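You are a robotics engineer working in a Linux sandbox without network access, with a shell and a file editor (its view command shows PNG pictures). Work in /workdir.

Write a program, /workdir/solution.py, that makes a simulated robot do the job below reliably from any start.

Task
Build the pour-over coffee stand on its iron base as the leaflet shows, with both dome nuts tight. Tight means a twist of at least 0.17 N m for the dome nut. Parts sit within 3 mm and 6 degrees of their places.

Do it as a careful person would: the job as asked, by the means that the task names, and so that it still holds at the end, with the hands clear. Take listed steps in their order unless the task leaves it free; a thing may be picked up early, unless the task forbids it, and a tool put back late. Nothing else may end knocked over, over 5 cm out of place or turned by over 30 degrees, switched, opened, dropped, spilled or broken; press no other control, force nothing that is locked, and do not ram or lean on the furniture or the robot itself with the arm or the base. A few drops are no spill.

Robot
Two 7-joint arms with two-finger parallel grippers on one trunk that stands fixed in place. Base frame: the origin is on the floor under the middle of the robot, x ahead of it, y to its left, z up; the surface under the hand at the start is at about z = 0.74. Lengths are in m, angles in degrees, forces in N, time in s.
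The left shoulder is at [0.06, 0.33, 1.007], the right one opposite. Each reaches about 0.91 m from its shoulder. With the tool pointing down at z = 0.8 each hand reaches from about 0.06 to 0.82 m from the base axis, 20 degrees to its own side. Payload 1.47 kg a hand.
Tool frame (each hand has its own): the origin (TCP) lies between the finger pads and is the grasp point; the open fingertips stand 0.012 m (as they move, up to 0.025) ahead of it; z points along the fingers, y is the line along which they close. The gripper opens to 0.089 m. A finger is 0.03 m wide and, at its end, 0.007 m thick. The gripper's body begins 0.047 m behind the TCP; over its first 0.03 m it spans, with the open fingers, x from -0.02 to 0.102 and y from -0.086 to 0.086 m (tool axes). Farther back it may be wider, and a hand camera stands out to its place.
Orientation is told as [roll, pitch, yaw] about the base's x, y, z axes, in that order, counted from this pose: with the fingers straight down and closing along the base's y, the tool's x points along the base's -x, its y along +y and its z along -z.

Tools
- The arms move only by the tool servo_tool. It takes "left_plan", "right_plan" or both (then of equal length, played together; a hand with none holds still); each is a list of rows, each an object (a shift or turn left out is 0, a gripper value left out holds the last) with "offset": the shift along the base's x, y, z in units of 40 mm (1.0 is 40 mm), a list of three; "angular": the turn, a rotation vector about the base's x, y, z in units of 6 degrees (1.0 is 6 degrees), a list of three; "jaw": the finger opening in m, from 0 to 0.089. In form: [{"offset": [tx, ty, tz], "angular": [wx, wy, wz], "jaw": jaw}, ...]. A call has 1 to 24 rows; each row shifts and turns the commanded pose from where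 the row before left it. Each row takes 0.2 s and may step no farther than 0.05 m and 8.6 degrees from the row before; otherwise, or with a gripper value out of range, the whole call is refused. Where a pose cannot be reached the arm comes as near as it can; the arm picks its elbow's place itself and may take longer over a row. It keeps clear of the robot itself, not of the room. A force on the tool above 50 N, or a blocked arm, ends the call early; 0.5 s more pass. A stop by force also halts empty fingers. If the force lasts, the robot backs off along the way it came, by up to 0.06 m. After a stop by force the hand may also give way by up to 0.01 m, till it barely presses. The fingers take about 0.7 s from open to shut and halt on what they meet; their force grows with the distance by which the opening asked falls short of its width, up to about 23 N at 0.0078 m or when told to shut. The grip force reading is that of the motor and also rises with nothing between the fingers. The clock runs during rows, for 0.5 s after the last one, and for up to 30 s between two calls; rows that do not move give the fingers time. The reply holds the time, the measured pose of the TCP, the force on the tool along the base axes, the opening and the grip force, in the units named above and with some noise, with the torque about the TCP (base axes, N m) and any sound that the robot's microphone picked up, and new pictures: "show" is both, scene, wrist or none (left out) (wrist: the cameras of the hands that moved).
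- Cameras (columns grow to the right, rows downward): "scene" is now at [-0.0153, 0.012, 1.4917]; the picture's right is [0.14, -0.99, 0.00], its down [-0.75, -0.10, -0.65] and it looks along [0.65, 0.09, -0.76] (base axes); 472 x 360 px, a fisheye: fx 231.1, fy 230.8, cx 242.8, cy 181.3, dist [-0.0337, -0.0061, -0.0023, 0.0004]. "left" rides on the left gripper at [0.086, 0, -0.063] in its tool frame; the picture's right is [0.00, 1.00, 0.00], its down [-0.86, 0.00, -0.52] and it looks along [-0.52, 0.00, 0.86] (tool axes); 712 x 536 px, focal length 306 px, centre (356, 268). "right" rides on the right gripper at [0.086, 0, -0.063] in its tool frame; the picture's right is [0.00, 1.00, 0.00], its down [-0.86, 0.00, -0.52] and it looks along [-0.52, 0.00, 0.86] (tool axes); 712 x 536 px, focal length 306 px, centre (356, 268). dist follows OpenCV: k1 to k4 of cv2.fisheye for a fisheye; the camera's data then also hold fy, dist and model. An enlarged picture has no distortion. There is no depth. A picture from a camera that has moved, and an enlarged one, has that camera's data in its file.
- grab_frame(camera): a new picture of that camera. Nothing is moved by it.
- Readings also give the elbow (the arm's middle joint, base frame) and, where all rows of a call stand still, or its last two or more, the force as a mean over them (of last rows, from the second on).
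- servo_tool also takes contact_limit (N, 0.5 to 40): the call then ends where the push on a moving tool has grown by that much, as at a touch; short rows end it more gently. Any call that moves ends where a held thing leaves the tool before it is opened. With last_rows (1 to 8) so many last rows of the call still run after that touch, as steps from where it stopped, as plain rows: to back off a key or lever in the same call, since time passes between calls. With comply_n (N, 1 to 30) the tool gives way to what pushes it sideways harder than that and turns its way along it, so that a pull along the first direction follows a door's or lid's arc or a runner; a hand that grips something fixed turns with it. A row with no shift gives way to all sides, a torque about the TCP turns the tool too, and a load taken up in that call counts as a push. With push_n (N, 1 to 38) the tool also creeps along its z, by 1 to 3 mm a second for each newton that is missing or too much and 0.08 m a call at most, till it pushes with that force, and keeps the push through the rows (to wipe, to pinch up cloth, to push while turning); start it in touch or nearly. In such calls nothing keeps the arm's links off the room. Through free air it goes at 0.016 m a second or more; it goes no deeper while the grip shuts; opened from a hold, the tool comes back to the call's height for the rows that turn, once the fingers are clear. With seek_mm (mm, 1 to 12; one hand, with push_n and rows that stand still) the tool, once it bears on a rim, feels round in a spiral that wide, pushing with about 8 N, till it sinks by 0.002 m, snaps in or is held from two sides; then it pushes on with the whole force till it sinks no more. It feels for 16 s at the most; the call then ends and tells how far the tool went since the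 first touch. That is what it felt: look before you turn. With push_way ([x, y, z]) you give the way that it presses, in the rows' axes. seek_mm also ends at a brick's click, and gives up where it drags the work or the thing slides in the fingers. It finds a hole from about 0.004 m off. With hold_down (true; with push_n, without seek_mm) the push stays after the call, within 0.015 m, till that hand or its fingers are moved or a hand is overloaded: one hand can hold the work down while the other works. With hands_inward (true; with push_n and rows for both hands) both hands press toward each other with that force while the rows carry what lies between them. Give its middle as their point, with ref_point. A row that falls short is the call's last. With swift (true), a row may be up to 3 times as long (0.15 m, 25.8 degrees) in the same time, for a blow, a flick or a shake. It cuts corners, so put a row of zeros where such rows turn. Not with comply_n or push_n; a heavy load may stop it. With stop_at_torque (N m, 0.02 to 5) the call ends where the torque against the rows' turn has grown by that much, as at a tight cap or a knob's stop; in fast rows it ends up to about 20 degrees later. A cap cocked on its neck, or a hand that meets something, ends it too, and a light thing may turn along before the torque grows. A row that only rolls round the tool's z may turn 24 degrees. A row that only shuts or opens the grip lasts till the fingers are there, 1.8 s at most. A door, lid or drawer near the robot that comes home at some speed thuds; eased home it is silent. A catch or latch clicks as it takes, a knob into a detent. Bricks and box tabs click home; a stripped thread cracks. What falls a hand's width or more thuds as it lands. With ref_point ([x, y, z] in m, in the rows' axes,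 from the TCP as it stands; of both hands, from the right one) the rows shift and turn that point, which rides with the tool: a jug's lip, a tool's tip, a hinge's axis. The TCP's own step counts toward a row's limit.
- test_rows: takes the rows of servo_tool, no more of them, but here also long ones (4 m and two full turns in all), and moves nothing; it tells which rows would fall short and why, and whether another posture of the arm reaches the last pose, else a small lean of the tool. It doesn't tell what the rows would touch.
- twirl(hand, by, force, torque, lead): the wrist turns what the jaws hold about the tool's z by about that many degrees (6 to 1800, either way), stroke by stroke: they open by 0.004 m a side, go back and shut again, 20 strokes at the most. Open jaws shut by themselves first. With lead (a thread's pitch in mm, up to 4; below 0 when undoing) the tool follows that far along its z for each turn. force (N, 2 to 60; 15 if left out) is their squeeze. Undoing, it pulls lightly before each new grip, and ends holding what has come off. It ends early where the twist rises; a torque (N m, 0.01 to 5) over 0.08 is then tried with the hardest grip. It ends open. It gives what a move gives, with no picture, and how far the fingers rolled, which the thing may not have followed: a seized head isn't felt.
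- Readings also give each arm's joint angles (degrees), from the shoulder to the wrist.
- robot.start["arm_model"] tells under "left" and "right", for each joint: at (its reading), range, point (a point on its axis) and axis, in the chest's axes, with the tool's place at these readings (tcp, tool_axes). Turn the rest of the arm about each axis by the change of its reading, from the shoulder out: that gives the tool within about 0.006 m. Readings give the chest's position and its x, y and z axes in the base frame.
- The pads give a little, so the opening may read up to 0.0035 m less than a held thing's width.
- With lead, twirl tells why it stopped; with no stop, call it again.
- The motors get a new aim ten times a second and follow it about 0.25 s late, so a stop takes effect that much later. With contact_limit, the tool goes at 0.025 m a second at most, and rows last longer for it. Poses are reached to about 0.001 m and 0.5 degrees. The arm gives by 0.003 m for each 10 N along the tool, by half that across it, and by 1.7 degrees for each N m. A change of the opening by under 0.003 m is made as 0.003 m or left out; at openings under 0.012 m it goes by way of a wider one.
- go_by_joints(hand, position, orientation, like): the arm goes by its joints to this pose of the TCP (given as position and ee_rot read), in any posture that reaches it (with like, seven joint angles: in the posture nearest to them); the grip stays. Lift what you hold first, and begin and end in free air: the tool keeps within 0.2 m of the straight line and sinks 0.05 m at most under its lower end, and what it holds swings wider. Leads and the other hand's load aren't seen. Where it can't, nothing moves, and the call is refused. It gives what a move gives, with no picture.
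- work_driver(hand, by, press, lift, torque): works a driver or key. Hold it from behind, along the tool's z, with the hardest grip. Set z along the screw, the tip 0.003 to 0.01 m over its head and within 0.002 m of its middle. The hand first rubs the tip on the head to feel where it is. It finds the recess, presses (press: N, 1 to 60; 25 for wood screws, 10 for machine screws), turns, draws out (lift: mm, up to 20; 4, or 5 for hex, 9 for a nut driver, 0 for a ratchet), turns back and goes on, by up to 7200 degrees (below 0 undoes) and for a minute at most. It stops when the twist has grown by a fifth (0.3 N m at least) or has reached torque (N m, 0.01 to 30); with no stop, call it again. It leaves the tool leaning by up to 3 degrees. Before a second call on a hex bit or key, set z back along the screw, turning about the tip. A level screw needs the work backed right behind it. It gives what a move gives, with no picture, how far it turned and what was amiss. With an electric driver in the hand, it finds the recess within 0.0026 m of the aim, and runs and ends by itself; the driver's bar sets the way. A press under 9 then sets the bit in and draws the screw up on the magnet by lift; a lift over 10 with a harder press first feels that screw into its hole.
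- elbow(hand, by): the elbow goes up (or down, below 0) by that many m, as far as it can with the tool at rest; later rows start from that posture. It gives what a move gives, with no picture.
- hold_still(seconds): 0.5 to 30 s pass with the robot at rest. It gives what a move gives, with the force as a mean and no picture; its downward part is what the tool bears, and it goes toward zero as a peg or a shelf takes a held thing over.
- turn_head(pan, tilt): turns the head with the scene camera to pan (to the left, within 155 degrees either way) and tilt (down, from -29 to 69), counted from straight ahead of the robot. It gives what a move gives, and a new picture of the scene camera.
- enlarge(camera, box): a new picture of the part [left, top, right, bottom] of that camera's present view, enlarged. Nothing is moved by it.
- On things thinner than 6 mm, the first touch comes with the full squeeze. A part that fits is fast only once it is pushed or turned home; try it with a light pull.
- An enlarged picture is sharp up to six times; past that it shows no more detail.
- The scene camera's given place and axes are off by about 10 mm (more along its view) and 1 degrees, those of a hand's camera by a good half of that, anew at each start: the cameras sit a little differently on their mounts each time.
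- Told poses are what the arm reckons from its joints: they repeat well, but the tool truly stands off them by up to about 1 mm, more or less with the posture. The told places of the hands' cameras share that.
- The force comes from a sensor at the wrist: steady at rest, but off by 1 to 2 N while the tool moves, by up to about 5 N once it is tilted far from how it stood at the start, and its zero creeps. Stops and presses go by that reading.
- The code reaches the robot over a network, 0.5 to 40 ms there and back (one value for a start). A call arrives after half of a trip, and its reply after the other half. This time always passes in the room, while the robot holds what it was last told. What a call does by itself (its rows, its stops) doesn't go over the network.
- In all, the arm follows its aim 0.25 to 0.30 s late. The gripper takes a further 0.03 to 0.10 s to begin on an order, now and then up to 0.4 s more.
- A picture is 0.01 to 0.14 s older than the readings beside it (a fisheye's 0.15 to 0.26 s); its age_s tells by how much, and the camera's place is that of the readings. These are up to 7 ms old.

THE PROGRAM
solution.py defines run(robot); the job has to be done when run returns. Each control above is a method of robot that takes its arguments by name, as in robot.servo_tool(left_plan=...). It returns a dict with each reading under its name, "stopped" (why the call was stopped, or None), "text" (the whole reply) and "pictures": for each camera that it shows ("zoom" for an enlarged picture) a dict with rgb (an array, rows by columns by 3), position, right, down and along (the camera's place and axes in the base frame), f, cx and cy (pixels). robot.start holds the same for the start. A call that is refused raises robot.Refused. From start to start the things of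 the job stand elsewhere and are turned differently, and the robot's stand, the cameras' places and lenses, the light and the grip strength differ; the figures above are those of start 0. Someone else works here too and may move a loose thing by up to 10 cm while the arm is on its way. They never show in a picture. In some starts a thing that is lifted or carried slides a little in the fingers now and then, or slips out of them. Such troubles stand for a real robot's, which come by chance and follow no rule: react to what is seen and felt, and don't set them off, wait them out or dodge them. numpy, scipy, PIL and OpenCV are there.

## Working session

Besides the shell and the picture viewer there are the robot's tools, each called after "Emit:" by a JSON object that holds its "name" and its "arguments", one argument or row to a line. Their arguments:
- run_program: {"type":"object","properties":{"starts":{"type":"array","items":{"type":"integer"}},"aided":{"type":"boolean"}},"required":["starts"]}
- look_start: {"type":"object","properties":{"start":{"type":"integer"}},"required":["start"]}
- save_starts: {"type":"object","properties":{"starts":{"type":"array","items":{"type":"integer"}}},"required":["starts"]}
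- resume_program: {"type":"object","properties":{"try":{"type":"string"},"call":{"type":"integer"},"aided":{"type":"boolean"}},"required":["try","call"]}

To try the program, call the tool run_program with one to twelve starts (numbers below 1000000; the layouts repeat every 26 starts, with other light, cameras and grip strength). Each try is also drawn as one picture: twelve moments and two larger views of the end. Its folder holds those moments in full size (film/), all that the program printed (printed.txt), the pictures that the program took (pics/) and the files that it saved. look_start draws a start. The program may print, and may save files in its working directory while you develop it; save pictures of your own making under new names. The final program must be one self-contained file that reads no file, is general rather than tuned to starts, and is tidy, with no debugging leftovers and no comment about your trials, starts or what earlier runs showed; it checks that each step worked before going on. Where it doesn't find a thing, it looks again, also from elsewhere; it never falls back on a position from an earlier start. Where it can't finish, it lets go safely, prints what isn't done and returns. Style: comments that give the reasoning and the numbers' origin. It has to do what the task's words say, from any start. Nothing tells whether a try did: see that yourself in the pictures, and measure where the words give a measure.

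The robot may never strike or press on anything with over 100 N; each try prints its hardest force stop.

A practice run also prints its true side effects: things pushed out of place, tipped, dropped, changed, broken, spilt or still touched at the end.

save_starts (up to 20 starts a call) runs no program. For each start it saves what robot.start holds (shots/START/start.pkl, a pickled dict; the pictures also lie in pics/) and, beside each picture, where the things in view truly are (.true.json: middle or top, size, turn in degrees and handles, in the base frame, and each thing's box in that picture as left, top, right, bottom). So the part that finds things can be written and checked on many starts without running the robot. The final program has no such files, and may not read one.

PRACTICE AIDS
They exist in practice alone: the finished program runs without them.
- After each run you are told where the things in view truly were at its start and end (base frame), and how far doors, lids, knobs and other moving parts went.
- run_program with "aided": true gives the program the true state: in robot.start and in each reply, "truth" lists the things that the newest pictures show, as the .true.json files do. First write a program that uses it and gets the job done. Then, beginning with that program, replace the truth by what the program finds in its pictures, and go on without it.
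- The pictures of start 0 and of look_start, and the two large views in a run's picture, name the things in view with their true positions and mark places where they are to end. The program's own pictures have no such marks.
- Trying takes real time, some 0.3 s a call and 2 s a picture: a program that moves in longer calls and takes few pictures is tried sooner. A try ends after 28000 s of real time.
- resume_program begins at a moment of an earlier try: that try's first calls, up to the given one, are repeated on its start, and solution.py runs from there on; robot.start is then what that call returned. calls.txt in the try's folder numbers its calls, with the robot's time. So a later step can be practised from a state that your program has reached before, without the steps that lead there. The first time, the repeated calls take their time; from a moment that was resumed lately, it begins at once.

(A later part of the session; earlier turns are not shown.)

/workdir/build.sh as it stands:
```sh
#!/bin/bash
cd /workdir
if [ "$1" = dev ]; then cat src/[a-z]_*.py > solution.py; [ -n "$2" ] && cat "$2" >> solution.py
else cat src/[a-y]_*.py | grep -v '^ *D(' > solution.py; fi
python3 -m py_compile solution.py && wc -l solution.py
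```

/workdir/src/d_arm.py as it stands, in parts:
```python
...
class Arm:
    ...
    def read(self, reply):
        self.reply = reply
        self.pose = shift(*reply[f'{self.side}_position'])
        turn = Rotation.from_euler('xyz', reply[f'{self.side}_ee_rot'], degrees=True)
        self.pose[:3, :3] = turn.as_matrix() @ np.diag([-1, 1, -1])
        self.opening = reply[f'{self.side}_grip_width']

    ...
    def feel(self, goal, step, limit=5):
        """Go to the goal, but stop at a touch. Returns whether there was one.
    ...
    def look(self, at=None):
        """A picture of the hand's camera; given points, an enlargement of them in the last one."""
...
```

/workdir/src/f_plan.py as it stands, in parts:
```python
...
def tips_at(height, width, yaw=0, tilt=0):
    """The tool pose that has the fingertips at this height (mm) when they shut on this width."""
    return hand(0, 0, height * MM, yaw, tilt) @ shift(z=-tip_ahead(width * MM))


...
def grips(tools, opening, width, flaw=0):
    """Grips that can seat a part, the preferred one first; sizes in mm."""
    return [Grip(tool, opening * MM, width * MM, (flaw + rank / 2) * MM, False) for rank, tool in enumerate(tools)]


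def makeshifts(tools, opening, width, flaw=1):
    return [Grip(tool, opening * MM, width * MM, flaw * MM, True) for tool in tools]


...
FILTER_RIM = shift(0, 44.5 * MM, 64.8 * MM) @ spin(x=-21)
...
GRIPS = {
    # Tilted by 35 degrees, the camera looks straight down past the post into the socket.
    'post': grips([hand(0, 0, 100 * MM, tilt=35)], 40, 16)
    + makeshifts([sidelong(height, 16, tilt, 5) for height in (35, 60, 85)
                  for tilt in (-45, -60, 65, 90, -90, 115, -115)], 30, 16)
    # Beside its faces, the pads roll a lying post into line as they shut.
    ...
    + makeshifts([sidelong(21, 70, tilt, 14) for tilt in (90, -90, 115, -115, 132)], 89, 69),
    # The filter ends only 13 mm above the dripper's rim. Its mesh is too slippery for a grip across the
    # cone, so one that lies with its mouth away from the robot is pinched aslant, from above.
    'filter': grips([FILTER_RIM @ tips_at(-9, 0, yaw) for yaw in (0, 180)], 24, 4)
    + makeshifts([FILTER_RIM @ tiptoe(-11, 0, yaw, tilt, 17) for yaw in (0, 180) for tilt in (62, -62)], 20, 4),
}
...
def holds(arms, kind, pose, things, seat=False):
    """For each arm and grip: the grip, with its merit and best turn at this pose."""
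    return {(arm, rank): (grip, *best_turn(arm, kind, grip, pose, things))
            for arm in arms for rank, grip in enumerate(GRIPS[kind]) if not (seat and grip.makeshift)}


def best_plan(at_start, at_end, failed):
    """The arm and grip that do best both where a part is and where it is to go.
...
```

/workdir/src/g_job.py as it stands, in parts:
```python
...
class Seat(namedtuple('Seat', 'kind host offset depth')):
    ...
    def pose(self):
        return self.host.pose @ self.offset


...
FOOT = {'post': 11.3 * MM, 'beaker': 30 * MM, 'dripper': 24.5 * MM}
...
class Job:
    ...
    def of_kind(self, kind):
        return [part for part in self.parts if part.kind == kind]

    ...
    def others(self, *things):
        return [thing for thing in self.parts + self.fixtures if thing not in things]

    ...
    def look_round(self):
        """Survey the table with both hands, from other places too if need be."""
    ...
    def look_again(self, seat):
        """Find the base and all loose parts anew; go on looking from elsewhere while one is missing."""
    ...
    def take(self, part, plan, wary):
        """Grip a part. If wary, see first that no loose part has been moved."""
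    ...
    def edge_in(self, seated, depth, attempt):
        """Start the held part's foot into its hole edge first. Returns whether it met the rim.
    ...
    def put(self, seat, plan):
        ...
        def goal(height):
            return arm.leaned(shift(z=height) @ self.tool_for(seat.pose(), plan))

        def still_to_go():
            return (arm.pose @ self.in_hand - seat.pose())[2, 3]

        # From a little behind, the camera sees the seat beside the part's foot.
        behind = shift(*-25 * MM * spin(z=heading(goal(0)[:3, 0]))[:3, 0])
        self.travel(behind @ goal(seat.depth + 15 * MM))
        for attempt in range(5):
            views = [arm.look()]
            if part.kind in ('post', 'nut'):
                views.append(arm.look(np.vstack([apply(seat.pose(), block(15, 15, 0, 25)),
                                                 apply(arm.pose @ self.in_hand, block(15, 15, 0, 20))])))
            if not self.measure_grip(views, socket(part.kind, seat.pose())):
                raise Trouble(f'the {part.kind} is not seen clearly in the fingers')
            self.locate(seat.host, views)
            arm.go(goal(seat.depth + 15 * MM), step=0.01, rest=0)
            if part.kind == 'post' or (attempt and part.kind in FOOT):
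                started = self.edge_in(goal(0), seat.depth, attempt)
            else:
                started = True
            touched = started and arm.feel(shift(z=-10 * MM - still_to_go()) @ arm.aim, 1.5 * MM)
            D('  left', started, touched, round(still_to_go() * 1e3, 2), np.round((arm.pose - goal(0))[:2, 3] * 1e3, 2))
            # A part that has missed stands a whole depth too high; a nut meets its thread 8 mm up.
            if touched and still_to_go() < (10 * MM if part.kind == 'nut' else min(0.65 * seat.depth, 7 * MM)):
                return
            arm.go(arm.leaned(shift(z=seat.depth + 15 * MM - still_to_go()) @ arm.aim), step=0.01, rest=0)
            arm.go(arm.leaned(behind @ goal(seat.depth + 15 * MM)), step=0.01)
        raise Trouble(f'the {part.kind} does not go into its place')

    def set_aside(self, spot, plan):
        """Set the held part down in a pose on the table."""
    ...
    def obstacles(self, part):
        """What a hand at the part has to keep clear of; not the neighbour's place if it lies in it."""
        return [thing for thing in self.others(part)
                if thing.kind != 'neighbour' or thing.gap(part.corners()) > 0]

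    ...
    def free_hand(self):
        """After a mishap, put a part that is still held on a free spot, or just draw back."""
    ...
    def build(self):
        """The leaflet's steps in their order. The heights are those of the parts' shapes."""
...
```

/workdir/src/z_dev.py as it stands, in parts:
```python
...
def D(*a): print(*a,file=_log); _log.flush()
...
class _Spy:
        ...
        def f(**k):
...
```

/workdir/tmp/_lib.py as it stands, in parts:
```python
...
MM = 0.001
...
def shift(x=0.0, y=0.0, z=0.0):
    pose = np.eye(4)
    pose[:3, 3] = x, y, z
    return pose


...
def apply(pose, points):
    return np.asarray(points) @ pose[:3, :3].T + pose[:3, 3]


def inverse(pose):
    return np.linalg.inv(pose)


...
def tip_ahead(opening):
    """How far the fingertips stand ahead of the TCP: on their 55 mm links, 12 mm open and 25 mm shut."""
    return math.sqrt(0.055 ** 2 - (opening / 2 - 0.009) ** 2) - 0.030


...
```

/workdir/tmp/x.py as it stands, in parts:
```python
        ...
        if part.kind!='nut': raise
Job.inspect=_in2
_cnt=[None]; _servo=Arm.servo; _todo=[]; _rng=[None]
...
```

Emit:
{"name": "run_program", "arguments": {
  "starts": [2,6,10],
  "aided": true
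}}

```text
start 2: the program ran to its end; ended at 235 s after 165 calls; force stops 0; side effects: none; picture: runs/032_start2/film.png
truly, at the start (base frame, m): iron stand base middle [0.67, 0.042, 0.759], turned -88.0 degrees; walnut post middle [0.773, 0.021, 0.814], turned -95.0 degrees; walnut post middle [0.768, -0.039, 0.814], turned -95.0 degrees; glass beaker middle [0.402, 0.164, 0.786], turned -125.0 degrees; brass bridge middle [0.505, 0.039, 0.758], turned -92.0 degrees; teal dripper middle [0.508, -0.164, 0.773], turned 64.0 degrees; mesh filter middle [0.692, -0.145, 0.772], turned -97.0 degrees; dome nut middle [0.565, 0.223, 0.75], turned 71.0 degrees; dome nut middle [0.676, 0.2, 0.75], turned -177.0 degrees; crank grip middle [0.565, -0.288, 0.758], turned -90.0 degrees; bridge rest middle [0.505, 0.039, 0.747], turned -92.0 degrees; crank nut middle [0.645, -0.278, 0.749], turned -90.0 degrees; mill crank middle [0.565, -0.391, 0.751], turned -90.0 degrees; crank spacer middle [0.645, -0.335, 0.744], turned -90.0 degrees; spoked bearing ring middle [0.725, -0.298, 0.75], turned -90.0 degrees; grind setting ring middle [0.645, -0.4, 0.75], turned -90.0 degrees
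truly, at the end (base frame, m): iron stand base middle [0.67, 0.042, 0.759], turned -88.0 degrees; walnut post middle [0.773, 0.021, 0.814], turned -95.0 degrees; walnut post middle [0.768, -0.039, 0.814], turned -95.0 degrees; glass beaker middle [0.402, 0.164, 0.786], turned -125.0 degrees; brass bridge middle [0.505, 0.039, 0.758], turned -92.0 degrees; teal dripper middle [0.508, -0.164, 0.773], turned 64.0 degrees; mesh filter middle [0.692, -0.144, 0.772], turned -96.0 degrees; dome nut middle [0.565, 0.223, 0.75], turned 71.0 degrees; dome nut middle [0.676, 0.2, 0.75], turned -177.0 degrees; post holder middle [0.771, -0.009, 0.756], turned -95.0 degrees; crank nut middle [0.645, -0.278, 0.749], turned -90.0 degrees; crank grip middle [0.565, -0.288, 0.758], turned -90.0 degrees; spoked bearing ring middle [0.725, -0.298, 0.75], turned -90.0 degrees; bridge rest middle [0.505, 0.039, 0.747], turned -92.0 degrees; crank spacer middle [0.645, -0.335, 0.744], turned -90.0 degrees; leaflet middle [0.924, 0.035, 0.873], turned -90.0 degrees
truly, parts that move: brown carton back bottom flap turns from 90 (shut) to 0 (open) degrees: 0 at the start, 0 to 0 on the way, 0 at the end; brown carton right bottom flap turns from 90 (shut) to 0 (open) degrees: -0 at the start, -0 to -0 on the way, -0 at the end; brown carton back wall turns from 90 (shut) to 0 (open) degrees: 178 at the start, 178 to 178 on the way, 178 at the end; brown carton right wall turns from 90 (shut) to 0 (open) degrees: 2 at the start, 2 to 2 on the way, 2 at the end; brown carton front bottom flap turns from 90 (shut) to 0 (open) degrees: 0 at the start, 0 to 0 on the way, 0 at the end; brown carton left bottom flap turns from 90 (shut) to 0 (open) degrees: 0 at the start, 0 to 0 on the way, 0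 at the end

start 6: the program ran to its end; ended at 231 s after 165 calls; force stops 0; side effects: none; picture: runs/032_start6/film.png
truly, at the start (base frame, m): iron stand base middle [0.665, -0.004, 0.759], turned -84.0 degrees; walnut post middle [0.773, 0.049, 0.814], turned -83.0 degrees; walnut post middle [0.78, -0.011, 0.814], turned -83.0 degrees; glass beaker middle [0.351, 0.043, 0.786], turned 45.0 degrees; brass bridge middle [0.521, -0.012, 0.758], turned -92.0 degrees; teal dripper middle [0.58, -0.193, 0.773], turned 4.0 degrees; mesh filter middle [0.714, -0.225, 0.772], turned -97.0 degrees; dome nut middle [0.714, 0.141, 0.75], turned 79.0 degrees; dome nut middle [0.549, 0.162, 0.75], turned 114.0 degrees; bridge rest middle [0.521, -0.012, 0.747], turned -92.0 degrees; red tape gun middle [0.569, 0.404, 0.769], turned 10.0 degrees; crank grip middle [0.565, -0.338, 0.758], turned -90.0 degrees; crank nut middle [0.645, -0.328, 0.749], turned -90.0 degrees; mill crank middle [0.565, -0.441, 0.751], turned -90.0 degrees; crank spacer middle [0.645, -0.385, 0.744], turned -90.0 degrees
truly, at the end (base frame, m): iron stand base middle [0.665, -0.004, 0.759], turned -84.0 degrees; walnut post middle [0.773, 0.049, 0.814], turned -83.0 degrees; walnut post middle [0.78, -0.011, 0.814], turned -83.0 degrees; glass beaker middle [0.351, 0.043, 0.786], turned 45.0 degrees; brass bridge middle [0.521, -0.012, 0.758], turned -92.0 degrees; teal dripper middle [0.58, -0.193, 0.773], turned 4.0 degrees; mesh filter middle [0.713, -0.224, 0.772], turned -104.0 degrees; dome nut middle [0.714, 0.141, 0.75], turned 79.0 degrees; dome nut middle [0.549, 0.162, 0.75], turned 114.0 degrees; crank nut middle [0.645, -0.328, 0.749], turned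 -90.0 degrees; spoked bearing ring middle [0.725, -0.348, 0.75], turned -90.0 degrees; crank grip middle [0.565, -0.338, 0.758], turned -90.0 degrees; crank spacer middle [0.645, -0.385, 0.744], turned -90.0 degrees; post holder middle [0.777, 0.019, 0.756], turned -83.0 degrees; bridge rest middle [0.521, -0.012, 0.747], turned -92.0 degrees; copper hopper middle [0.735, -0.44, 0.767], turned -90.0 degrees
truly, parts that move: brown carton back bottom flap turns from 90 (shut) to 0 (open) degrees: 0 at the start, 0 to 0 on the way, 0 at the end; brown carton right bottom flap turns from 90 (shut) to 0 (open) degrees: -0 at the start, -0 to -0 on the way, -0 at the end; brown carton front bottom flap turns from 90 (shut) to 0 (open) degrees: 0 at the start, 0 to 0 on the way, 0 at the end; brown carton back wall turns from 90 (shut) to 0 (open) degrees: 178 at the start, 178 to 178 on the way, 178 at the end; brown carton left bottom flap turns from 90 (shut) to 0 (open) degrees: 0 at the start, 0 to 0 on the way, 0 at the end; brown carton right wall turns from 90 (shut) to 0 (open) degrees: 2 at the start, 2 to 2 on the way, 2 at the end

start 10: the program ran to its end; ended at 239 s after 165 calls; force stops 0; side effects: none; picture: runs/032_start10/film.png
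truly, at the start (base frame, m): iron stand base middle [0.66, 0.015, 0.759], turned -90.0 degrees; walnut post middle [0.758, 0.128, 0.814], turned -92.0 degrees; walnut post middle [0.756, 0.068, 0.814], turned -92.0 degrees; glass beaker middle [0.727, 0.248, 0.786], turned 79.0 degrees; brass bridge middle [0.519, 0.035, 0.758], turned -84.0 degrees; teal dripper middle [0.524, -0.198, 0.773], turned 175.0 degrees; mesh filter middle [0.749, -0.171, 0.772], turned -87.0 degrees; dome nut middle [0.583, 0.177, 0.75], turned -176.0 degrees; dome nut middle [0.69, 0.167, 0.75], turned 18.0 degrees; crank grip middle [0.565, -0.288, 0.758], turned -90.0 degrees; bridge rest middle [0.519, 0.035, 0.747], turned -84.0 degrees; crank nut middle [0.645, -0.278, 0.749], turned -90.0 degrees; mill crank middle [0.565, -0.391, 0.751], turned -90.0 degrees; crank spacer middle [0.645, -0.335, 0.744], turned -90.0 degrees; grind setting ring middle [0.645, -0.4, 0.75], turned -90.0 degrees; spoked bearing ring middle [0.725, -0.298, 0.75], turned -90.0 degrees
truly, at the end (base frame, m): iron stand base middle [0.66, 0.015, 0.759], turned -90.0 degrees; walnut post middle [0.758, 0.128, 0.814], turned -92.0 degrees; walnut post middle [0.756, 0.068, 0.814], turned -92.0 degrees; glass beaker middle [0.727, 0.248, 0.786], turned 79.0 degrees; brass bridge middle [0.519, 0.035, 0.758], turned -84.0 degrees; teal dripper middle [0.524, -0.198, 0.773], turned 175.0 degrees; mesh filter middle [0.747, -0.168, 0.772], turned -83.0 degrees; dome nut middle [0.583, 0.177, 0.75], turned -176.0 degrees; dome nut middle [0.69, 0.167, 0.75], turned 18.0 degrees; crank nut middle [0.645, -0.278, 0.749], turned -90.0 degrees; spoked bearing ring middle [0.725, -0.298, 0.75], turned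 -90.0 degrees; crank grip middle [0.565, -0.288, 0.758], turned -90.0 degrees; crank spacer middle [0.645, -0.335, 0.744], turned -90.0 degrees; copper hopper middle [0.735, -0.39, 0.767], turned -90.0 degrees; post holder middle [0.757, 0.098, 0.756], turned -92.0 degrees; bridge rest middle [0.519, 0.035, 0.747], turned -84.0 degrees
truly, parts that move: brown carton back bottom flap turns from 90 (shut) to 0 (open) degrees: 0 at the start, 0 to 0 on the way, 0 at the end; brown carton right bottom flap turns from 90 (shut) to 0 (open) degrees: -0 at the start, -0 to -0 on the way, -0 at the end; brown carton back wall turns from 90 (shut) to 0 (open) degrees: 178 at the start, 178 to 178 on the way, 178 at the end; brown carton right wall turns from 90 (shut) to 0 (open) degrees: 2 at the start, 2 to 2 on the way, 2 at the end; brown carton front bottom flap turns from 90 (shut) to 0 (open) degrees: 0 at the start, 0 to 0 on the way, 0 at the end; brown carton left bottom flap turns from 90 (shut) to 0 (open) degrees: 0 at the start, 0 to 0 on the way, 0 at the end
```

```bash
cd /workdir && for s in 2 6 10; do echo == $s; grep -E '^(LAY|PLAN|TROUBLE|FOUND filter|TRUE|  GRIP|  WIDTH)|left the tool' runs/032_start$s/log.txt | cut -c1-150; done; rm -rf runs/032*/pics
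```

```text
== 2
LAY filter right 12.9 0 (410.0 -8.0 739.0) yaw 0.0 lean 0.0
  WIDTH 4.3
  GRIP [-1.2 -0.4  1.2] [-0.  -0.1 -0. ]
LAY filter right 12.9 0 (692.0 -145.4 738.9) yaw 0.0 lean 0.0
  WIDTH 4.3
  GRIP [-0.2 -0.3  1. ] [-0.  -0.3  0. ]
LAY filter right 12.9 0 (410.0 -8.0 738.9) yaw 0.0 lean 0.0
  WIDTH 4.3
  GRIP [-0.4 -0.2  0.9] [ 0.1 -0.   0. ]
LAY filter right 12.9 0 (692.0 -145.4 738.9) yaw 0.0 lean 0.0
  WIDTH 4.3
  GRIP [-0.8 -0.5  0.8] [0. 0. 0.]
LAY filter right 12.9 0 (410.0 -8.0 738.9) yaw 0.0 lean 0.0
  WIDTH 4.3
  GRIP [-0.4 -0.3  1.1] [-0.  -0.4 -0. ]
LAY filter right 12.9 0 (692.0 -145.4 738.9) yaw 0.0 lean 0.0
  WIDTH 4.3
  GRIP [-0.1 -0.4  1.4] [ 0.  -0.5  0. ]
== 6
LAY filter right 12.9 0 (430.0 -196.0 739.0) yaw 0.0 lean 0.0
  WIDTH 4.4
  GRIP [-0.  -0.3  1.3] [ 0.  -0.5 -0. ]
LAY filter right 13.0 0 (713.1 -225.2 739.0) yaw 0.0 lean 0.0
  WIDTH 4.4
  GRIP [-0.5 -0.3  1.5] [ 0.  -0.4 -0. ]
LAY filter right 13.0 0 (430.0 -196.0 739.0) yaw 0.0 lean 0.0
  WIDTH 4.4
  GRIP [-0.6 -0.2  1.4] [ 0.  -0.3  0. ]
LAY filter right 13.0 0 (713.1 -225.2 739.0) yaw 0.0 lean 0.0
  WIDTH 4.4
  GRIP [-0.9 -0.4  3.6] [-0.1  0.6 -0. ]
LAY filter right 13.0 0 (430.0 -196.0 739.0) yaw 0.0 lean 0.0
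  WIDTH 4.1
  GRIP [-0.6 -0.3  1.7] [-0.  -0.6  0. ]
LAY filter right 13.0 0 (713.1 -225.2 739.0) yaw 0.0 lean 0.0
  WIDTH 4.1
  GRIP [-0.5 -0.3  1.3] [ 0.  -0.2  0. ]
== 10
LAY filter right 12.7 0 (430.0 -108.0 738.7) yaw 0.0 lean 0.0
  WIDTH 4.1
  GRIP [ 0.2 -0.4  0.4] [ 0.1 -0.4 -0. ]
LAY filter right 12.7 0 (749.5 -171.7 739.2) yaw 0.0 lean 0.0
  WIDTH 4.1
  GRIP [ 0.  -0.5  7.7] [ 0.1 -0.9 -0. ]
LAY filter right 12.7 0 (430.0 -108.0 739.2) yaw 0.0 lean 0.0
  WIDTH 4.1
  GRIP [-0.7 -0.6  1. ] [-0.  -0.5 -0. ]
LAY filter right 12.7 0 (749.5 -171.7 739.2) yaw 0.0 lean 0.0
  WIDTH 4.1
  GRIP [-0.8 -0.4  1.3] [ 0.  -0.6  0. ]
LAY filter right 12.7 0 (430.0 -108.0 739.2) yaw 0.0 lean 0.0
  WIDTH 4.4
  GRIP [-0.  -0.4  3.4] [ 0.  -0.6  0. ]
LAY filter right 12.7 0 (749.5 -171.7 739.2) yaw 0.0 lean 0.0
  WIDTH 4.4
  GRIP [-0.6 -0.6  1.2] [ 0. -1. -0.]
```

```bash
cd /workdir && grep -E -A0 'FOUND nut' runs/*/log.txt | cut -c1-170 | tail -30
```

```text
runs/012_start2/log.txt:FOUND nut (384.3 258.8 739.3) yaw 0.2 lean 0.0 0.94 was (389.4 192.5 739.3) yaw 60.0 lean 0.0
runs/012_start2/log.txt:FOUND nut (675.1 200.5 739.3) yaw -0.1 lean 0.0 0.67 was (675.5 201.4 740.1) yaw -0.5 lean 1.9
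--
runs/012_start2/log.txt:FOUND nut (384.5 259.2 739.3) yaw 0.1 lean 0.0 0.98 was (384.3 258.8 739.3) yaw 60.2 lean 0.0
runs/012_start2/log.txt:FOUND nut (675.3 200.7 739.3) yaw -0.1 lean 0.0 0.64 was (675.1 200.5 739.3) yaw -0.1 lean 0.0
--
runs/012_start2/log.txt:FOUND nut (384.3 258.9 739.3) yaw 0.1 lean 0.0 0.94 was (384.5 259.2 739.3) yaw 60.1 lean 0.0
runs/012_start2/log.txt:FOUND nut (675.2 200.4 739.2) yaw -0.0 lean 0.0 0.64 was (675.3 200.7 739.3) yaw -0.1 lean 0.0
--
runs/012_start2/log.txt:FOUND nut (384.3 259.0 739.3) yaw 0.1 lean 0.0 0.98 was (384.3 258.9 739.3) yaw 60.1 lean 0.0
runs/012_start2/log.txt:FOUND nut (675.4 200.4 739.3) yaw -0.2 lean 0.0 0.63 was (675.2 200.4 739.2) yaw -0.0 lean 0.0
--
runs/012_start2/log.txt:FOUND nut (384.1 259.3 739.3) yaw -0.1 lean 0.0 0.94 was (384.3 259.0 739.3) yaw 60.1 lean 0.0
runs/012_start2/log.txt:FOUND nut (675.2 200.5 739.2) yaw -0.2 lean 0.0 0.63 was (675.4 200.4 739.3) yaw -0.2 lean 0.0
--
runs/014_start9/log.txt:FOUND nut (652.0 308.1 739.2) yaw 0.0 lean 0.0 0.94 was (633.0 253.0 740.0) yaw 89.5 lean 0.0
--
runs/017_start3/log.txt:FOUND nut (454.2 179.0 738.9) yaw 0.0 lean 0.0 1.0 was (455.5 178.2 740.1) yaw 0.4 lean 0.0
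--
runs/019_start3/log.txt:FOUND nut (468.6 252.8 739.9) yaw 45.8 lean 0.0 0.89 was (455.5 178.2 739.9) yaw 45.5 lean 0.0
--
runs/019_start3/log.txt:FOUND nut (675.3 131.2 740.6) yaw -75.1 lean 0.0 0.85 was (691.2 149.1 740.1) yaw -75.1 lean 0.0
--
runs/019_start3/log.txt:FOUND nut (651.3 138.6 740.6) yaw 76.2 lean 0.0 0.83 was (675.6 131.5 740.1) yaw 75.8 lean 0.0
--
runs/020_start8/log.txt:FOUND nut (550.1 236.5 740.5) yaw -0.8 lean 0.0 0.73 was (551.2 232.7 740.7) yaw -0.4 lean 0.0
```

```bash
cd /workdir && for f in runs/01[89]*/log.txt runs/02[01]*/log.txt; do awk -v f=$f '/^STEP/{k=$3} k=="nut" && (/DROP at/||/^TRUE/||/^TROUBLE/||/left the tool/){print f, substr($0,1,170)}' $f; done; grep -n "nut" tmp/drops.py | head -20
```

```text
runs/019_start3/log.txt TROUBLE the nut is not where it was
runs/019_start3/log.txt 390 t692 L travel<put  [672.4, 124.3, 926.2] F [-0.1, 1.0, 0.6] T [-0.14, -0.01, -0.01] jaw 0.0/21 q [20, 37, -2, 70, 1, 71, -34] STOP stopped in row 4 (left hand): the h
runs/019_start3/log.txt TROUBLE a part slipped out of the left hand
runs/019_start3/log.txt 441 t764 L travel<set_aside  [629.8, 153.5, 801.4] F [-0.2, 0.9, 0.2] T [-0.11, -0.02, 0.03] jaw 0.0/21 q [0, 40, 15, 89, 4, 56, 66] STOP stopped in row 5 (left hand): th
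runs/019_start3/log.txt TROUBLE a part slipped out of the left hand
runs/019_start7/log.txt 195 t273 R travel<put  [448.2, 73.2, 925.6] F [0.4, 0.0, 0.0] T [-0.01, 0.06, -0.01] jaw 0.0/18 q [44, 19, 1, 99, 0, 61, 0] STOP stopped in row 5 (right hand): the held t
runs/019_start7/log.txt TROUBLE a part slipped out of the right hand
runs/020_start5/log.txt 348 t479 R _sv<travel  [411.6, 18.7, 801.2] F [-0.4, 0.8, -0.1] T [-0.14, -0.08, -0.03] jaw 0.0/17 q [54, 19, -9, 122, 4, 38, -2] STOP stopped in row 6 (right hand): the 
runs/020_start5/log.txt TROUBLE a part slipped out of the right hand
runs/020_start5/log.txt TRUE [([0.412, 0.018, 0.75], [0.74, 0.761]), ([0.506, 0.13, 0.75], [0.74, 0.761])]
```

```bash
cd /workdir && python3 - <<'E'
p='src/f_plan.py'; s=open(p).read()
a=s.index("    # The filter ends only 13 mm above"); b=s.index("    + makeshifts([FILTER_RIM")
s=s[:a]+'''    # Of a filter in the dripper, only 13 mm can be gripped; elsewhere a deeper pinch holds it better.
    # Its mesh is too slippery for a grip across the cone, so one that lies with its mouth away from
    # the robot is pinched aslant, from above.
    'filter': grips([FILTER_RIM @ tips_at(-17, 0, yaw) for yaw in (0, 180)], 24, 4)
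    + grips([FILTER_RIM @ tips_at(-9, 0, yaw) for yaw in (0, 180)], 24, 4, flaw=3)
'''+s[b:]
open(p,'w').write(s)
p='src/g_job.py'; s=open(p).read()
s=s.replace('''            return (arm.pose @ self.in_hand - seat.pose())[2, 3]

''','''            return (arm.pose @ self.in_hand - seat.pose())[2, 3]

        def early():
            """How far over its seat a filter is let go, so that the fingers stay off the dripper.

            The outer finger's back ends 3 mm lower than the pads' tips; another 2 mm are to spare.
            """
            tips = apply(inverse(self.in_hand), [0, 0, tip_ahead(0)])[2]
            return max(0, seat.depth + 5 * MM - tips) if part.kind == 'filter' else 0

''')
s=s.replace('''            if part.kind == 'post' or (attempt and part.kind in FOOT):
                started = self.edge_in(goal(0), seat.depth, attempt)
            else:
                started = True
            touched = started and arm.feel(shift(z=-10 * MM - still_to_go()) @ arm.aim, 1.5 * MM)
''','''            tight = part.kind == 'post' or (attempt and part.kind in FOOT)
            started = not tight or self.edge_in(goal(0), seat.depth, attempt)
            touched = started and arm.feel(shift(z=(early() or -10 * MM) - still_to_go()) @ arm.aim, 1.5 * MM)
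''')
s=s.replace('''            if touched and still_to_go() < (10 * MM if part.kind == 'nut' else min(0.65 * seat.depth, 7 * MM)):
''','''            limit = 10 * MM if part.kind == 'nut' else min(0.65 * seat.depth, 7 * MM)
            if (touched or early()) and still_to_go() - early() < limit:
''')
open(p,'w').write(s)
E
cat > tmp/exp13.py <<'E'

DROPS=[]; DROP_P=1
def dev(robot):
    job=Job(robot); job.look_round(); f=job.of_kind('filter')[0]; home=f.pose.copy(); seats=[]
    fp=Job.fit_part
    def fit_part(self,seat):
        seats.append(seat); part=fp(self,seat)
        if seat.kind=='filter':
            self.arm.look(); print([(t['name'][-6:],t['centre']) for t in _spy[0].truth if t['name'].endswith(('filter','dripper','stand base'))])
        return part
    Job.fit_part=fit_part
    job.build(); seat=seats[-1]
    for k in range(4):
        job.stand.remove(f); spot=shift(*home[:2,3],job.arm.table)
        try:
            plan=best_plan(holds(job.arms,'filter',f.pose,job.obstacles(f)),holds(job.arms,'filter',spot,job.others(f),seat=True),Counter())
            D('LAY filter',plan.arm.side,round(plan.merit*1e3,1),[g is plan.grip for g in GRIPS['filter']].index(True)); table=job.arm.table
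            job.take(f,plan,False); job.set_aside(shift(z=job.arm.table-table)@spot,plan)
        except Trouble as t: print('lay',t); job.free_hand(); job.look_again(seat)
        job.failed.clear(); job.fit_part(seat)
E
cat tmp/drop.py tmp/exp13.py | grep -v '^Job.screw = ' | sed 's/^Job.inspect=_in2$//' > tmp/x.py; ./build.sh dev tmp/x.py
```

```text
1723 solution.py
```

Emit:
{"name": "run_program", "arguments": {
  "starts": [2,5,6,10],
  "aided": true
}}

```text
start 2: the program ran to its end; ended at 1199 s after 622 calls; force stops 0; side effects: po filter is still touched; picture: runs/033_start2/film.png
truly, at the start (base frame, m): iron stand base middle [0.67, 0.042, 0.759], turned -88.0 degrees; walnut post middle [0.773, 0.021, 0.814], turned -95.0 degrees; walnut post middle [0.768, -0.039, 0.814], turned -95.0 degrees; glass beaker middle [0.402, 0.164, 0.786], turned -125.0 degrees; brass bridge middle [0.505, 0.039, 0.758], turned -92.0 degrees; teal dripper middle [0.508, -0.164, 0.773], turned 64.0 degrees; mesh filter middle [0.692, -0.145, 0.772], turned -97.0 degrees; dome nut middle [0.565, 0.223, 0.75], turned 71.0 degrees; dome nut middle [0.676, 0.2, 0.75], turned -177.0 degrees; crank grip middle [0.565, -0.288, 0.758], turned -90.0 degrees; bridge rest middle [0.505, 0.039, 0.747], turned -92.0 degrees; crank nut middle [0.645, -0.278, 0.749], turned -90.0 degrees; mill crank middle [0.565, -0.391, 0.751], turned -90.0 degrees; crank spacer middle [0.645, -0.335, 0.744], turned -90.0 degrees; spoked bearing ring middle [0.725, -0.298, 0.75], turned -90.0 degrees; grind setting ring middle [0.645, -0.4, 0.75], turned -90.0 degrees
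truly, at the end (base frame, m): iron stand base middle [0.67, 0.042, 0.759], turned -88.0 degrees; walnut post middle [0.673, -0.033, 0.82], turned -89.0 degrees; walnut post middle [0.668, 0.118, 0.82], turned 180.0 degrees; glass beaker middle [0.67, 0.042, 0.8], turned -156.0 degrees; brass bridge middle [0.67, 0.042, 0.87], turned -89.0 degrees; teal dripper middle [0.67, 0.042, 0.895], turned 95.0 degrees; mesh filter middle [0.433, -0.15, 1.029], turned 179.0 degrees; dome nut middle [0.673, -0.033, 0.884], turned 10.0 degrees; crank grip middle [0.565, -0.288, 0.758], turned -90.0 degrees; ring burr middle [0.56, -0.628, 0.75], turned -90.0 degrees; crank nut middle [0.645, -0.278, 0.749], turned -90.0 degrees; mill crank middle [0.565, -0.391, 0.751], turned -90.0 degrees; bridge rest middle [0.505, 0.039, 0.747], turned -92.0 degrees; crank spacer middle [0.645, -0.335, 0.744], turned -90.0 degrees; grind setting ring middle [0.645, -0.4, 0.75], turned -90.0 degrees
truly, parts that move: brown carton back bottom flap turns from 90 (shut) to 0 (open) degrees: 0 at the start, 0 to 0 on the way, 0 at the end; brown carton right bottom flap turns from 90 (shut) to 0 (open) degrees: -0 at the start, -0 to -0 on the way, -0 at the end; brown carton back wall turns from 90 (shut) to 0 (open) degrees: 178 at the start, 178 to 178 on the way, 178 at the end; brown carton right wall turns from 90 (shut) to 0 (open) degrees: 2 at the start, 2 to 2 on the way, 2 at the end; brown carton front bottom flap turns from 90 (shut) to 0 (open) degrees: 0 at the start, 0 to 0 on the way, 0 at the end; brown carton left bottom flap turns from 90 (shut) to 0 (open) degrees: 0 at the start, 0 to 0 on the way, 0 at the end; brown carton back top flap turns from 90 (shut) to 0 (open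) degrees: 0 at the start, 0 to 0 on the way, 0 at the end; brown carton left wall turns from 90 (shut) to 0 (open) degrees: 2 at the start, 2 to 2 on the way, 2 at the end
Fitting the filter: the filter does not sit in its place.
[('d base', [0.67, 0.042, 0.759]), ('ripper', [0.669, 0.043, 0.895]), ('filter', [0.67, 0.042, 0.91])]
Fitting the filter: the filter does not sit in its place.
[('d base', [0.67, 0.042, 0.759]), ('ripper', [0.669, 0.043, 0.895]), ('filter', [0.669, 0.042, 0.91])]
[('d base', [0.67, 0.042, 0.759]), ('ripper', [0.669, 0.043, 0.895]), ('filter', [0.67, 0.043, 0.91])]
lay a part slipped out of the right hand
Fitting the filter: the left arm ended 198 mm from its aim.
Fitting the filter: the left arm ended 16 mm from its aim.
Fitting the filter: the left arm ended 259 mm from its aim.
Fitting the filter: the left arm ended 236 mm from its aim.
Fitting the filter: the left arm ended 235 mm from its aim.
Fitting the filter: the left arm ended 236 mm from its aim.
Fitting the filter: the left arm ended 234 mm from its aim.
Fitting the filter: the left arm ended 233 mm from its aim.
CRASH                                ~~~^^^^^^^^^^^
  File "solution.py", line 1533, in fit_part
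    raise Trouble(f'the {seat.kind} could not be fitted')
<run_path>.Trouble: the filter could not be fitted

start 5: the program ran to its end; ended at 2049 s after 1146 calls; force stops 0; side effects: none; picture: runs/033_start5/film.png
truly, at the start (base frame, m): iron stand base middle [0.664, -0.065, 0.759], turned -87.0 degrees; walnut post middle [0.766, 0.08, 0.814], turned -92.0 degrees; walnut post middle [0.764, 0.02, 0.814], turned -92.0 degrees; glass beaker middle [0.597, 0.092, 0.786], turned -122.0 degrees; brass bridge middle [0.546, -0.056, 0.758], turned -85.0 degrees; teal dripper middle [0.452, -0.23, 0.773], turned -58.0 degrees; mesh filter middle [0.619, -0.272, 0.772], turned 93.0 degrees; dome nut middle [0.411, 0.019, 0.75], turned 74.0 degrees; dome nut middle [0.503, 0.128, 0.75], turned -67.0 degrees; bridge rest middle [0.546, -0.056, 0.747], turned -85.0 degrees; crank grip middle [0.565, -0.388, 0.758], turned -90.0 degrees; crank nut middle [0.645, -0.378, 0.749], turned -90.0 degrees; crank spacer middle [0.645, -0.435, 0.744], turned -90.0 degrees; mill crank middle [0.565, -0.491, 0.751], turned -90.0 degrees; spoked bearing ring middle [0.725, -0.398, 0.75], turned -90.0 degrees
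truly, at the end (base frame, m): iron stand base middle [0.664, -0.065, 0.759], turned -87.0 degrees; walnut post middle [0.668, -0.141, 0.82], turned -88.0 degrees; walnut post middle [0.66, 0.011, 0.82], turned -89.0 degrees; glass beaker middle [0.664, -0.065, 0.8], turned -78.0 degrees; brass bridge middle [0.663, -0.065, 0.87], turned -87.0 degrees; teal dripper middle [0.663, -0.064, 0.895], turned -9.0 degrees; mesh filter middle [0.662, -0.064, 0.91], turned -46.0 degrees; dome nut middle [0.668, -0.141, 0.884], turned 37.0 degrees; dome nut middle [0.66, 0.011, 0.884], turned -84.0 degrees; bridge rest middle [0.546, -0.056, 0.747], turned -85.0 degrees; post holder middle [0.765, 0.05, 0.756], turned -92.0 degrees; leaflet middle [0.915, -0.119, 0.873], turned -90.0 degrees; ring burr middle [0.56, -0.728, 0.75], turned -90.0 degrees; mill crank middle [0.565, -0.491, 0.751], turned -90.0 degrees; crank grip middle [0.565, -0.388, 0.758], turned -90.0 degrees; crank nut middle [0.645, -0.378, 0.749], turned -90.0 degrees
truly, parts that move: brown carton right top flap turns from 90 (shut) to 0 (open) degrees: -0 at the start, -0 to -0 on the way, -0 at the end; brown carton back top flap turns from 90 (shut) to 0 (open) degrees: 0 at the start, 0 to 0 on the way, 0 at the end; brown carton right wall turns from 90 (shut) to 0 (open) degrees: 2 at the start, 2 to 2 on the way, 2 at the end; brown carton back bottom flap turns from 90 (shut) to 0 (open) degrees: 0 at the start, 0 to 0 on the way, 0 at the end; brown carton right bottom flap turns from 90 (shut) to 0 (open) degrees: -0 at the start, -0 to -0 on the way, -0 at the end; brown carton front bottom flap turns from 90 (shut) to 0 (open) degrees: 0 at the start, 0 to 0 on the way, 0 at the end; brown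 carton left bottom flap turns from 90 (shut) to 0 (open) degrees: 0 at the start, 0 to 0 on the way, 0 at the end; brown carton back wall turns from 90 (shut) to 0 (open) degrees: 178 at the start, 178 to 178 on the way, 178 at the end
Fitting the nut: the nut does not come tight.
Fitting the filter: the filter does not sit in its place.
Fitting the filter: the filter does not sit in its place.
[('d base', [0.664, -0.065, 0.759]), ('ripper', [0.664, -0.065, 0.895]), ('filter', [0.664, -0.067, 0.91])]
lay a part slipped out of the right hand
Fitting the filter: the filter does not sit in its place.
[('d base', [0.664, -0.065, 0.759]), ('ripper', [0.663, -0.064, 0.895]), ('filter', [0.664, -0.064, 0.91])]
[('d base', [0.664, -0.065, 0.759]), ('ripper', [0.663, -0.064, 0.895]), ('filter', [0.662, -0.064, 0.91])]
lay a part slipped out of the right hand
Fitting the filter: the filter does not sit in its place.
Fitting the filter: the filter does not sit in its place.
[('d base', [0.664, -0.065, 0.759]), ('ripper', [0.664, -0.065, 0.895]), ('filter', [0.665, -0.066, 0.91])]
lay a part slipped out of the right hand
Fitting the filter: the filter does not sit in its place.
[('d base', [0.664, -0.065, 0.759]), ('ripper', [0.663, -0.064, 0.895]), ('filter', [0.662, -0.064, 0.91])]

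start 6: the program ran to its end; ended at 2430 s after 1272 calls; force stops 0; side effects: none; picture: runs/033_start6/film.png
truly, at the start (base frame, m): iron stand base middle [0.665, -0.004, 0.759], turned -84.0 degrees; walnut post middle [0.773, 0.049, 0.814], turned -83.0 degrees; walnut post middle [0.78, -0.011, 0.814], turned -83.0 degrees; glass beaker middle [0.351, 0.043, 0.786], turned 45.0 degrees; brass bridge middle [0.521, -0.012, 0.758], turned -92.0 degrees; teal dripper middle [0.58, -0.193, 0.773], turned 4.0 degrees; mesh filter middle [0.714, -0.225, 0.772], turned -97.0 degrees; dome nut middle [0.714, 0.141, 0.75], turned 79.0 degrees; dome nut middle [0.549, 0.162, 0.75], turned 114.0 degrees; bridge rest middle [0.521, -0.012, 0.747], turned -92.0 degrees; red tape gun middle [0.569, 0.404, 0.769], turned 10.0 degrees; crank grip middle [0.565, -0.338, 0.758], turned -90.0 degrees; crank nut middle [0.645, -0.328, 0.749], turned -90.0 degrees; mill crank middle [0.565, -0.441, 0.751], turned -90.0 degrees; crank spacer middle [0.645, -0.385, 0.744], turned -90.0 degrees
truly, at the end (base frame, m): iron stand base middle [0.665, -0.004, 0.759], turned -84.0 degrees; walnut post middle [0.673, -0.079, 0.82], turned 5.0 degrees; walnut post middle [0.656, 0.071, 0.82], turned -85.0 degrees; glass beaker middle [0.664, -0.004, 0.8], turned 37.0 degrees; brass bridge middle [0.665, -0.004, 0.87], turned -83.0 degrees; teal dripper middle [0.664, -0.004, 0.895], turned 38.0 degrees; mesh filter middle [0.69, -0.284, 0.772], turned 98.0 degrees; dome nut middle [0.657, 0.071, 0.884], turned 46.0 degrees; dome nut middle [0.673, -0.079, 0.884], turned 72.0 degrees; bridge rest middle [0.521, -0.012, 0.747], turned -92.0 degrees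; brown carton back bottom flap middle [0.436, 0.62, 0.751], turned to 0.0 degrees (shut 90.0, open 0.0); brown carton right bottom flap middle [0.44, 0.59, 0.744], turned to -0.0 degrees (shut 90.0, open 0.0); crank grip middle [0.565, -0.338, 0.758], turned -90.0 degrees; crank nut middle [0.645, -0.328, 0.749], turned -90.0 degrees; brown carton front bottom flap middle [0.436, 0.76, 0.742], turned to 0.0 degrees (shut 90.0, open 0.0); brown carton back wall middle [0.525, 0.62, 0.751], turned to 178.0 degrees (shut 90.0, open 0.0)
truly, parts that move: brown carton back bottom flap turns from 90 (shut) to 0 (open) degrees: 0 at the start, 0 to 0 on the way, 0 at the end; brown carton right bottom flap turns from 90 (shut) to 0 (open) degrees: -0 at the start, -0 to -0 on the way, -0 at the end; brown carton front bottom flap turns from 90 (shut) to 0 (open) degrees: 0 at the start, 0 to 0 on the way, 0 at the end; brown carton back wall turns from 90 (shut) to 0 (open) degrees: 178 at the start, 178 to 178 on the way, 178 at the end; brown carton left bottom flap turns from 90 (shut) to 0 (open) degrees: 0 at the start, 0 to 0 on the way, 0 at the end; brown carton right wall turns from 90 (shut) to 0 (open) degrees: 2 at the start, 2 to 2 on the way, 2 at the end; brown carton left wall turns from 90 (shut) to 0 (open) degrees: 2 at the start, 2 to 2 on the way, 2 at the end; brown carton back top flap turns from 90 (shut) to 0 (open) degrees: 0 at the start, 0 to 0 on the way, 0 at the end
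Fitting the filter: a part slipped out of the right hand.
[('d base', [0.665, -0.004, 0.759]), ('ripper', [0.665, -0.004, 0.895]), ('filter', [0.664, -0.002, 0.91])]
lay a part slipped out of the right hand
Fitting the filter: the filter does not sit in its place.
[('d base', [0.665, -0.004, 0.759]), ('ripper', [0.664, -0.004, 0.895]), ('filter', [0.665, -0.003, 0.91])]
Fitting the filter: the filter does not sit in its place.
Fitting the filter: the filter is not where it was.
Fitting the filter: the filter is not where it was.
Fitting the filter: the filter is not where it was.
[('d base', [0.665, -0.004, 0.759]), ('ripper', [0.665, -0.004, 0.895]), ('filter', [0.664, -0.004, 0.91])]
Fitting the filter: the filter does not sit in its place.
[('d base', [0.665, -0.004, 0.759]), ('ripper', [0.664, -0.004, 0.895]), ('filter', [0.664, -0.002, 0.91])]
Fitting the filter: the filter is not seen clearly in the fingers.
Fitting the filter: a part slipped out of the right hand.
Fitting the filter: no hand can get at the filter and its place.
Fitting the filter: no hand can get at the filter and its place.
Fitting the filter: no hand can get at the filter and its place.
Fitting the filter: no hand can get at the filter and its place.
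Fitting the filter: no hand can get at the filter and its place.
Fitting the filter: no hand can get at the filter and its place.
CRASH                                ~~~^^^^^^^^^^^
  File "solution.py", line 1533, in fit_part
    raise Trouble(f'the {seat.kind} could not be fitted')
<run_path>.Trouble: the filter could not be fitted

start 10: the program ran to its end; ended at 944 s after 584 calls; force stops 0; side effects: none; picture: runs/033_start10/film.png
truly, at the start (base frame, m): iron stand base middle [0.66, 0.015, 0.759], turned -90.0 degrees; walnut post middle [0.758, 0.128, 0.814], turned -92.0 degrees; walnut post middle [0.756, 0.068, 0.814], turned -92.0 degrees; glass beaker middle [0.727, 0.248, 0.786], turned 79.0 degrees; brass bridge middle [0.519, 0.035, 0.758], turned -84.0 degrees; teal dripper middle [0.524, -0.198, 0.773], turned 175.0 degrees; mesh filter middle [0.749, -0.171, 0.772], turned -87.0 degrees; dome nut middle [0.583, 0.177, 0.75], turned -176.0 degrees; dome nut middle [0.69, 0.167, 0.75], turned 18.0 degrees; crank grip middle [0.565, -0.288, 0.758], turned -90.0 degrees; bridge rest middle [0.519, 0.035, 0.747], turned -84.0 degrees; crank nut middle [0.645, -0.278, 0.749], turned -90.0 degrees; mill crank middle [0.565, -0.391, 0.751], turned -90.0 degrees; crank spacer middle [0.645, -0.335, 0.744], turned -90.0 degrees; grind setting ring middle [0.645, -0.4, 0.75], turned -90.0 degrees; spoked bearing ring middle [0.725, -0.298, 0.75], turned -90.0 degrees
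truly, at the end (base frame, m): iron stand base middle [0.66, 0.015, 0.759], turned -90.0 degrees; walnut post middle [0.66, -0.061, 0.82], turned -1.0 degrees; walnut post middle [0.66, 0.091, 0.82], turned -90.0 degrees; glass beaker middle [0.661, 0.015, 0.8], turned 19.0 degrees; brass bridge middle [0.659, 0.015, 0.87], turned -90.0 degrees; teal dripper middle [0.524, -0.198, 0.773], turned 175.0 degrees; mesh filter middle [0.749, -0.171, 0.772], turned -87.0 degrees; dome nut middle [0.738, 0.215, 0.752], turned -37.0 degrees; post holder middle [0.757, 0.098, 0.756], turned -92.0 degrees; leaflet middle [0.92, 0.057, 0.873], turned -89.0 degrees; red tape gun middle [0.569, 0.454, 0.769], turned 10.0 degrees; bridge rest middle [0.519, 0.035, 0.747], turned -84.0 degrees; ring burr middle [0.56, -0.628, 0.75], turned -90.0 degrees; grounds drawer middle [0.597, -0.725, 0.762], turned -90.0 degrees
truly, parts that move: brown carton back bottom flap turns from 90 (shut) to 0 (open) degrees: 0 at the start, 0 to 0 on the way, 0 at the end; brown carton right bottom flap turns from 90 (shut) to 0 (open) degrees: -0 at the start, -0 to -0 on the way, -0 at the end; brown carton back wall turns from 90 (shut) to 0 (open) degrees: 178 at the start, 178 to 178 on the way, 178 at the end; brown carton right wall turns from 90 (shut) to 0 (open) degrees: 2 at the start, 2 to 2 on the way, 2 at the end; brown carton front bottom flap turns from 90 (shut) to 0 (open) degrees: 0 at the start, 0 to 0 on the way, 0 at the end; brown carton left bottom flap turns from 90 (shut) to 0 (open) degrees: 0 at the start, 0 to 0 on the way, 0 at the end; brown carton right top flap turns from 90 (shut) to 0 (open) degrees: -0 at the start, -0 to -0 on the way, -0 at the end; brown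 carton back top flap turns from 90 (shut) to 0 (open) degrees: 0 at the start, 0 to 0 on the way, 0 at the end
Fitting the nut: the nut is not where it was.
Fitting the nut: a part slipped out of the left hand.
Fitting the nut: the nut is not where it was.
Fitting the nut: the nut is not where it was.
Fitting the nut: the nut is not where it was.
Fitting the nut: the nut is not where it was.
Fitting the nut: the nut is not where it was.
Fitting the nut: the nut is not where it was.
Fitting the nut: the nut is not where it was.
CRASH                                   ~~~^^^^^^^^^^^
  File "solution.py", line 1533, in fit_part
    raise Trouble(f'the {seat.kind} could not be fitted')
<run_path>.Trouble: the nut could not be fitted
```

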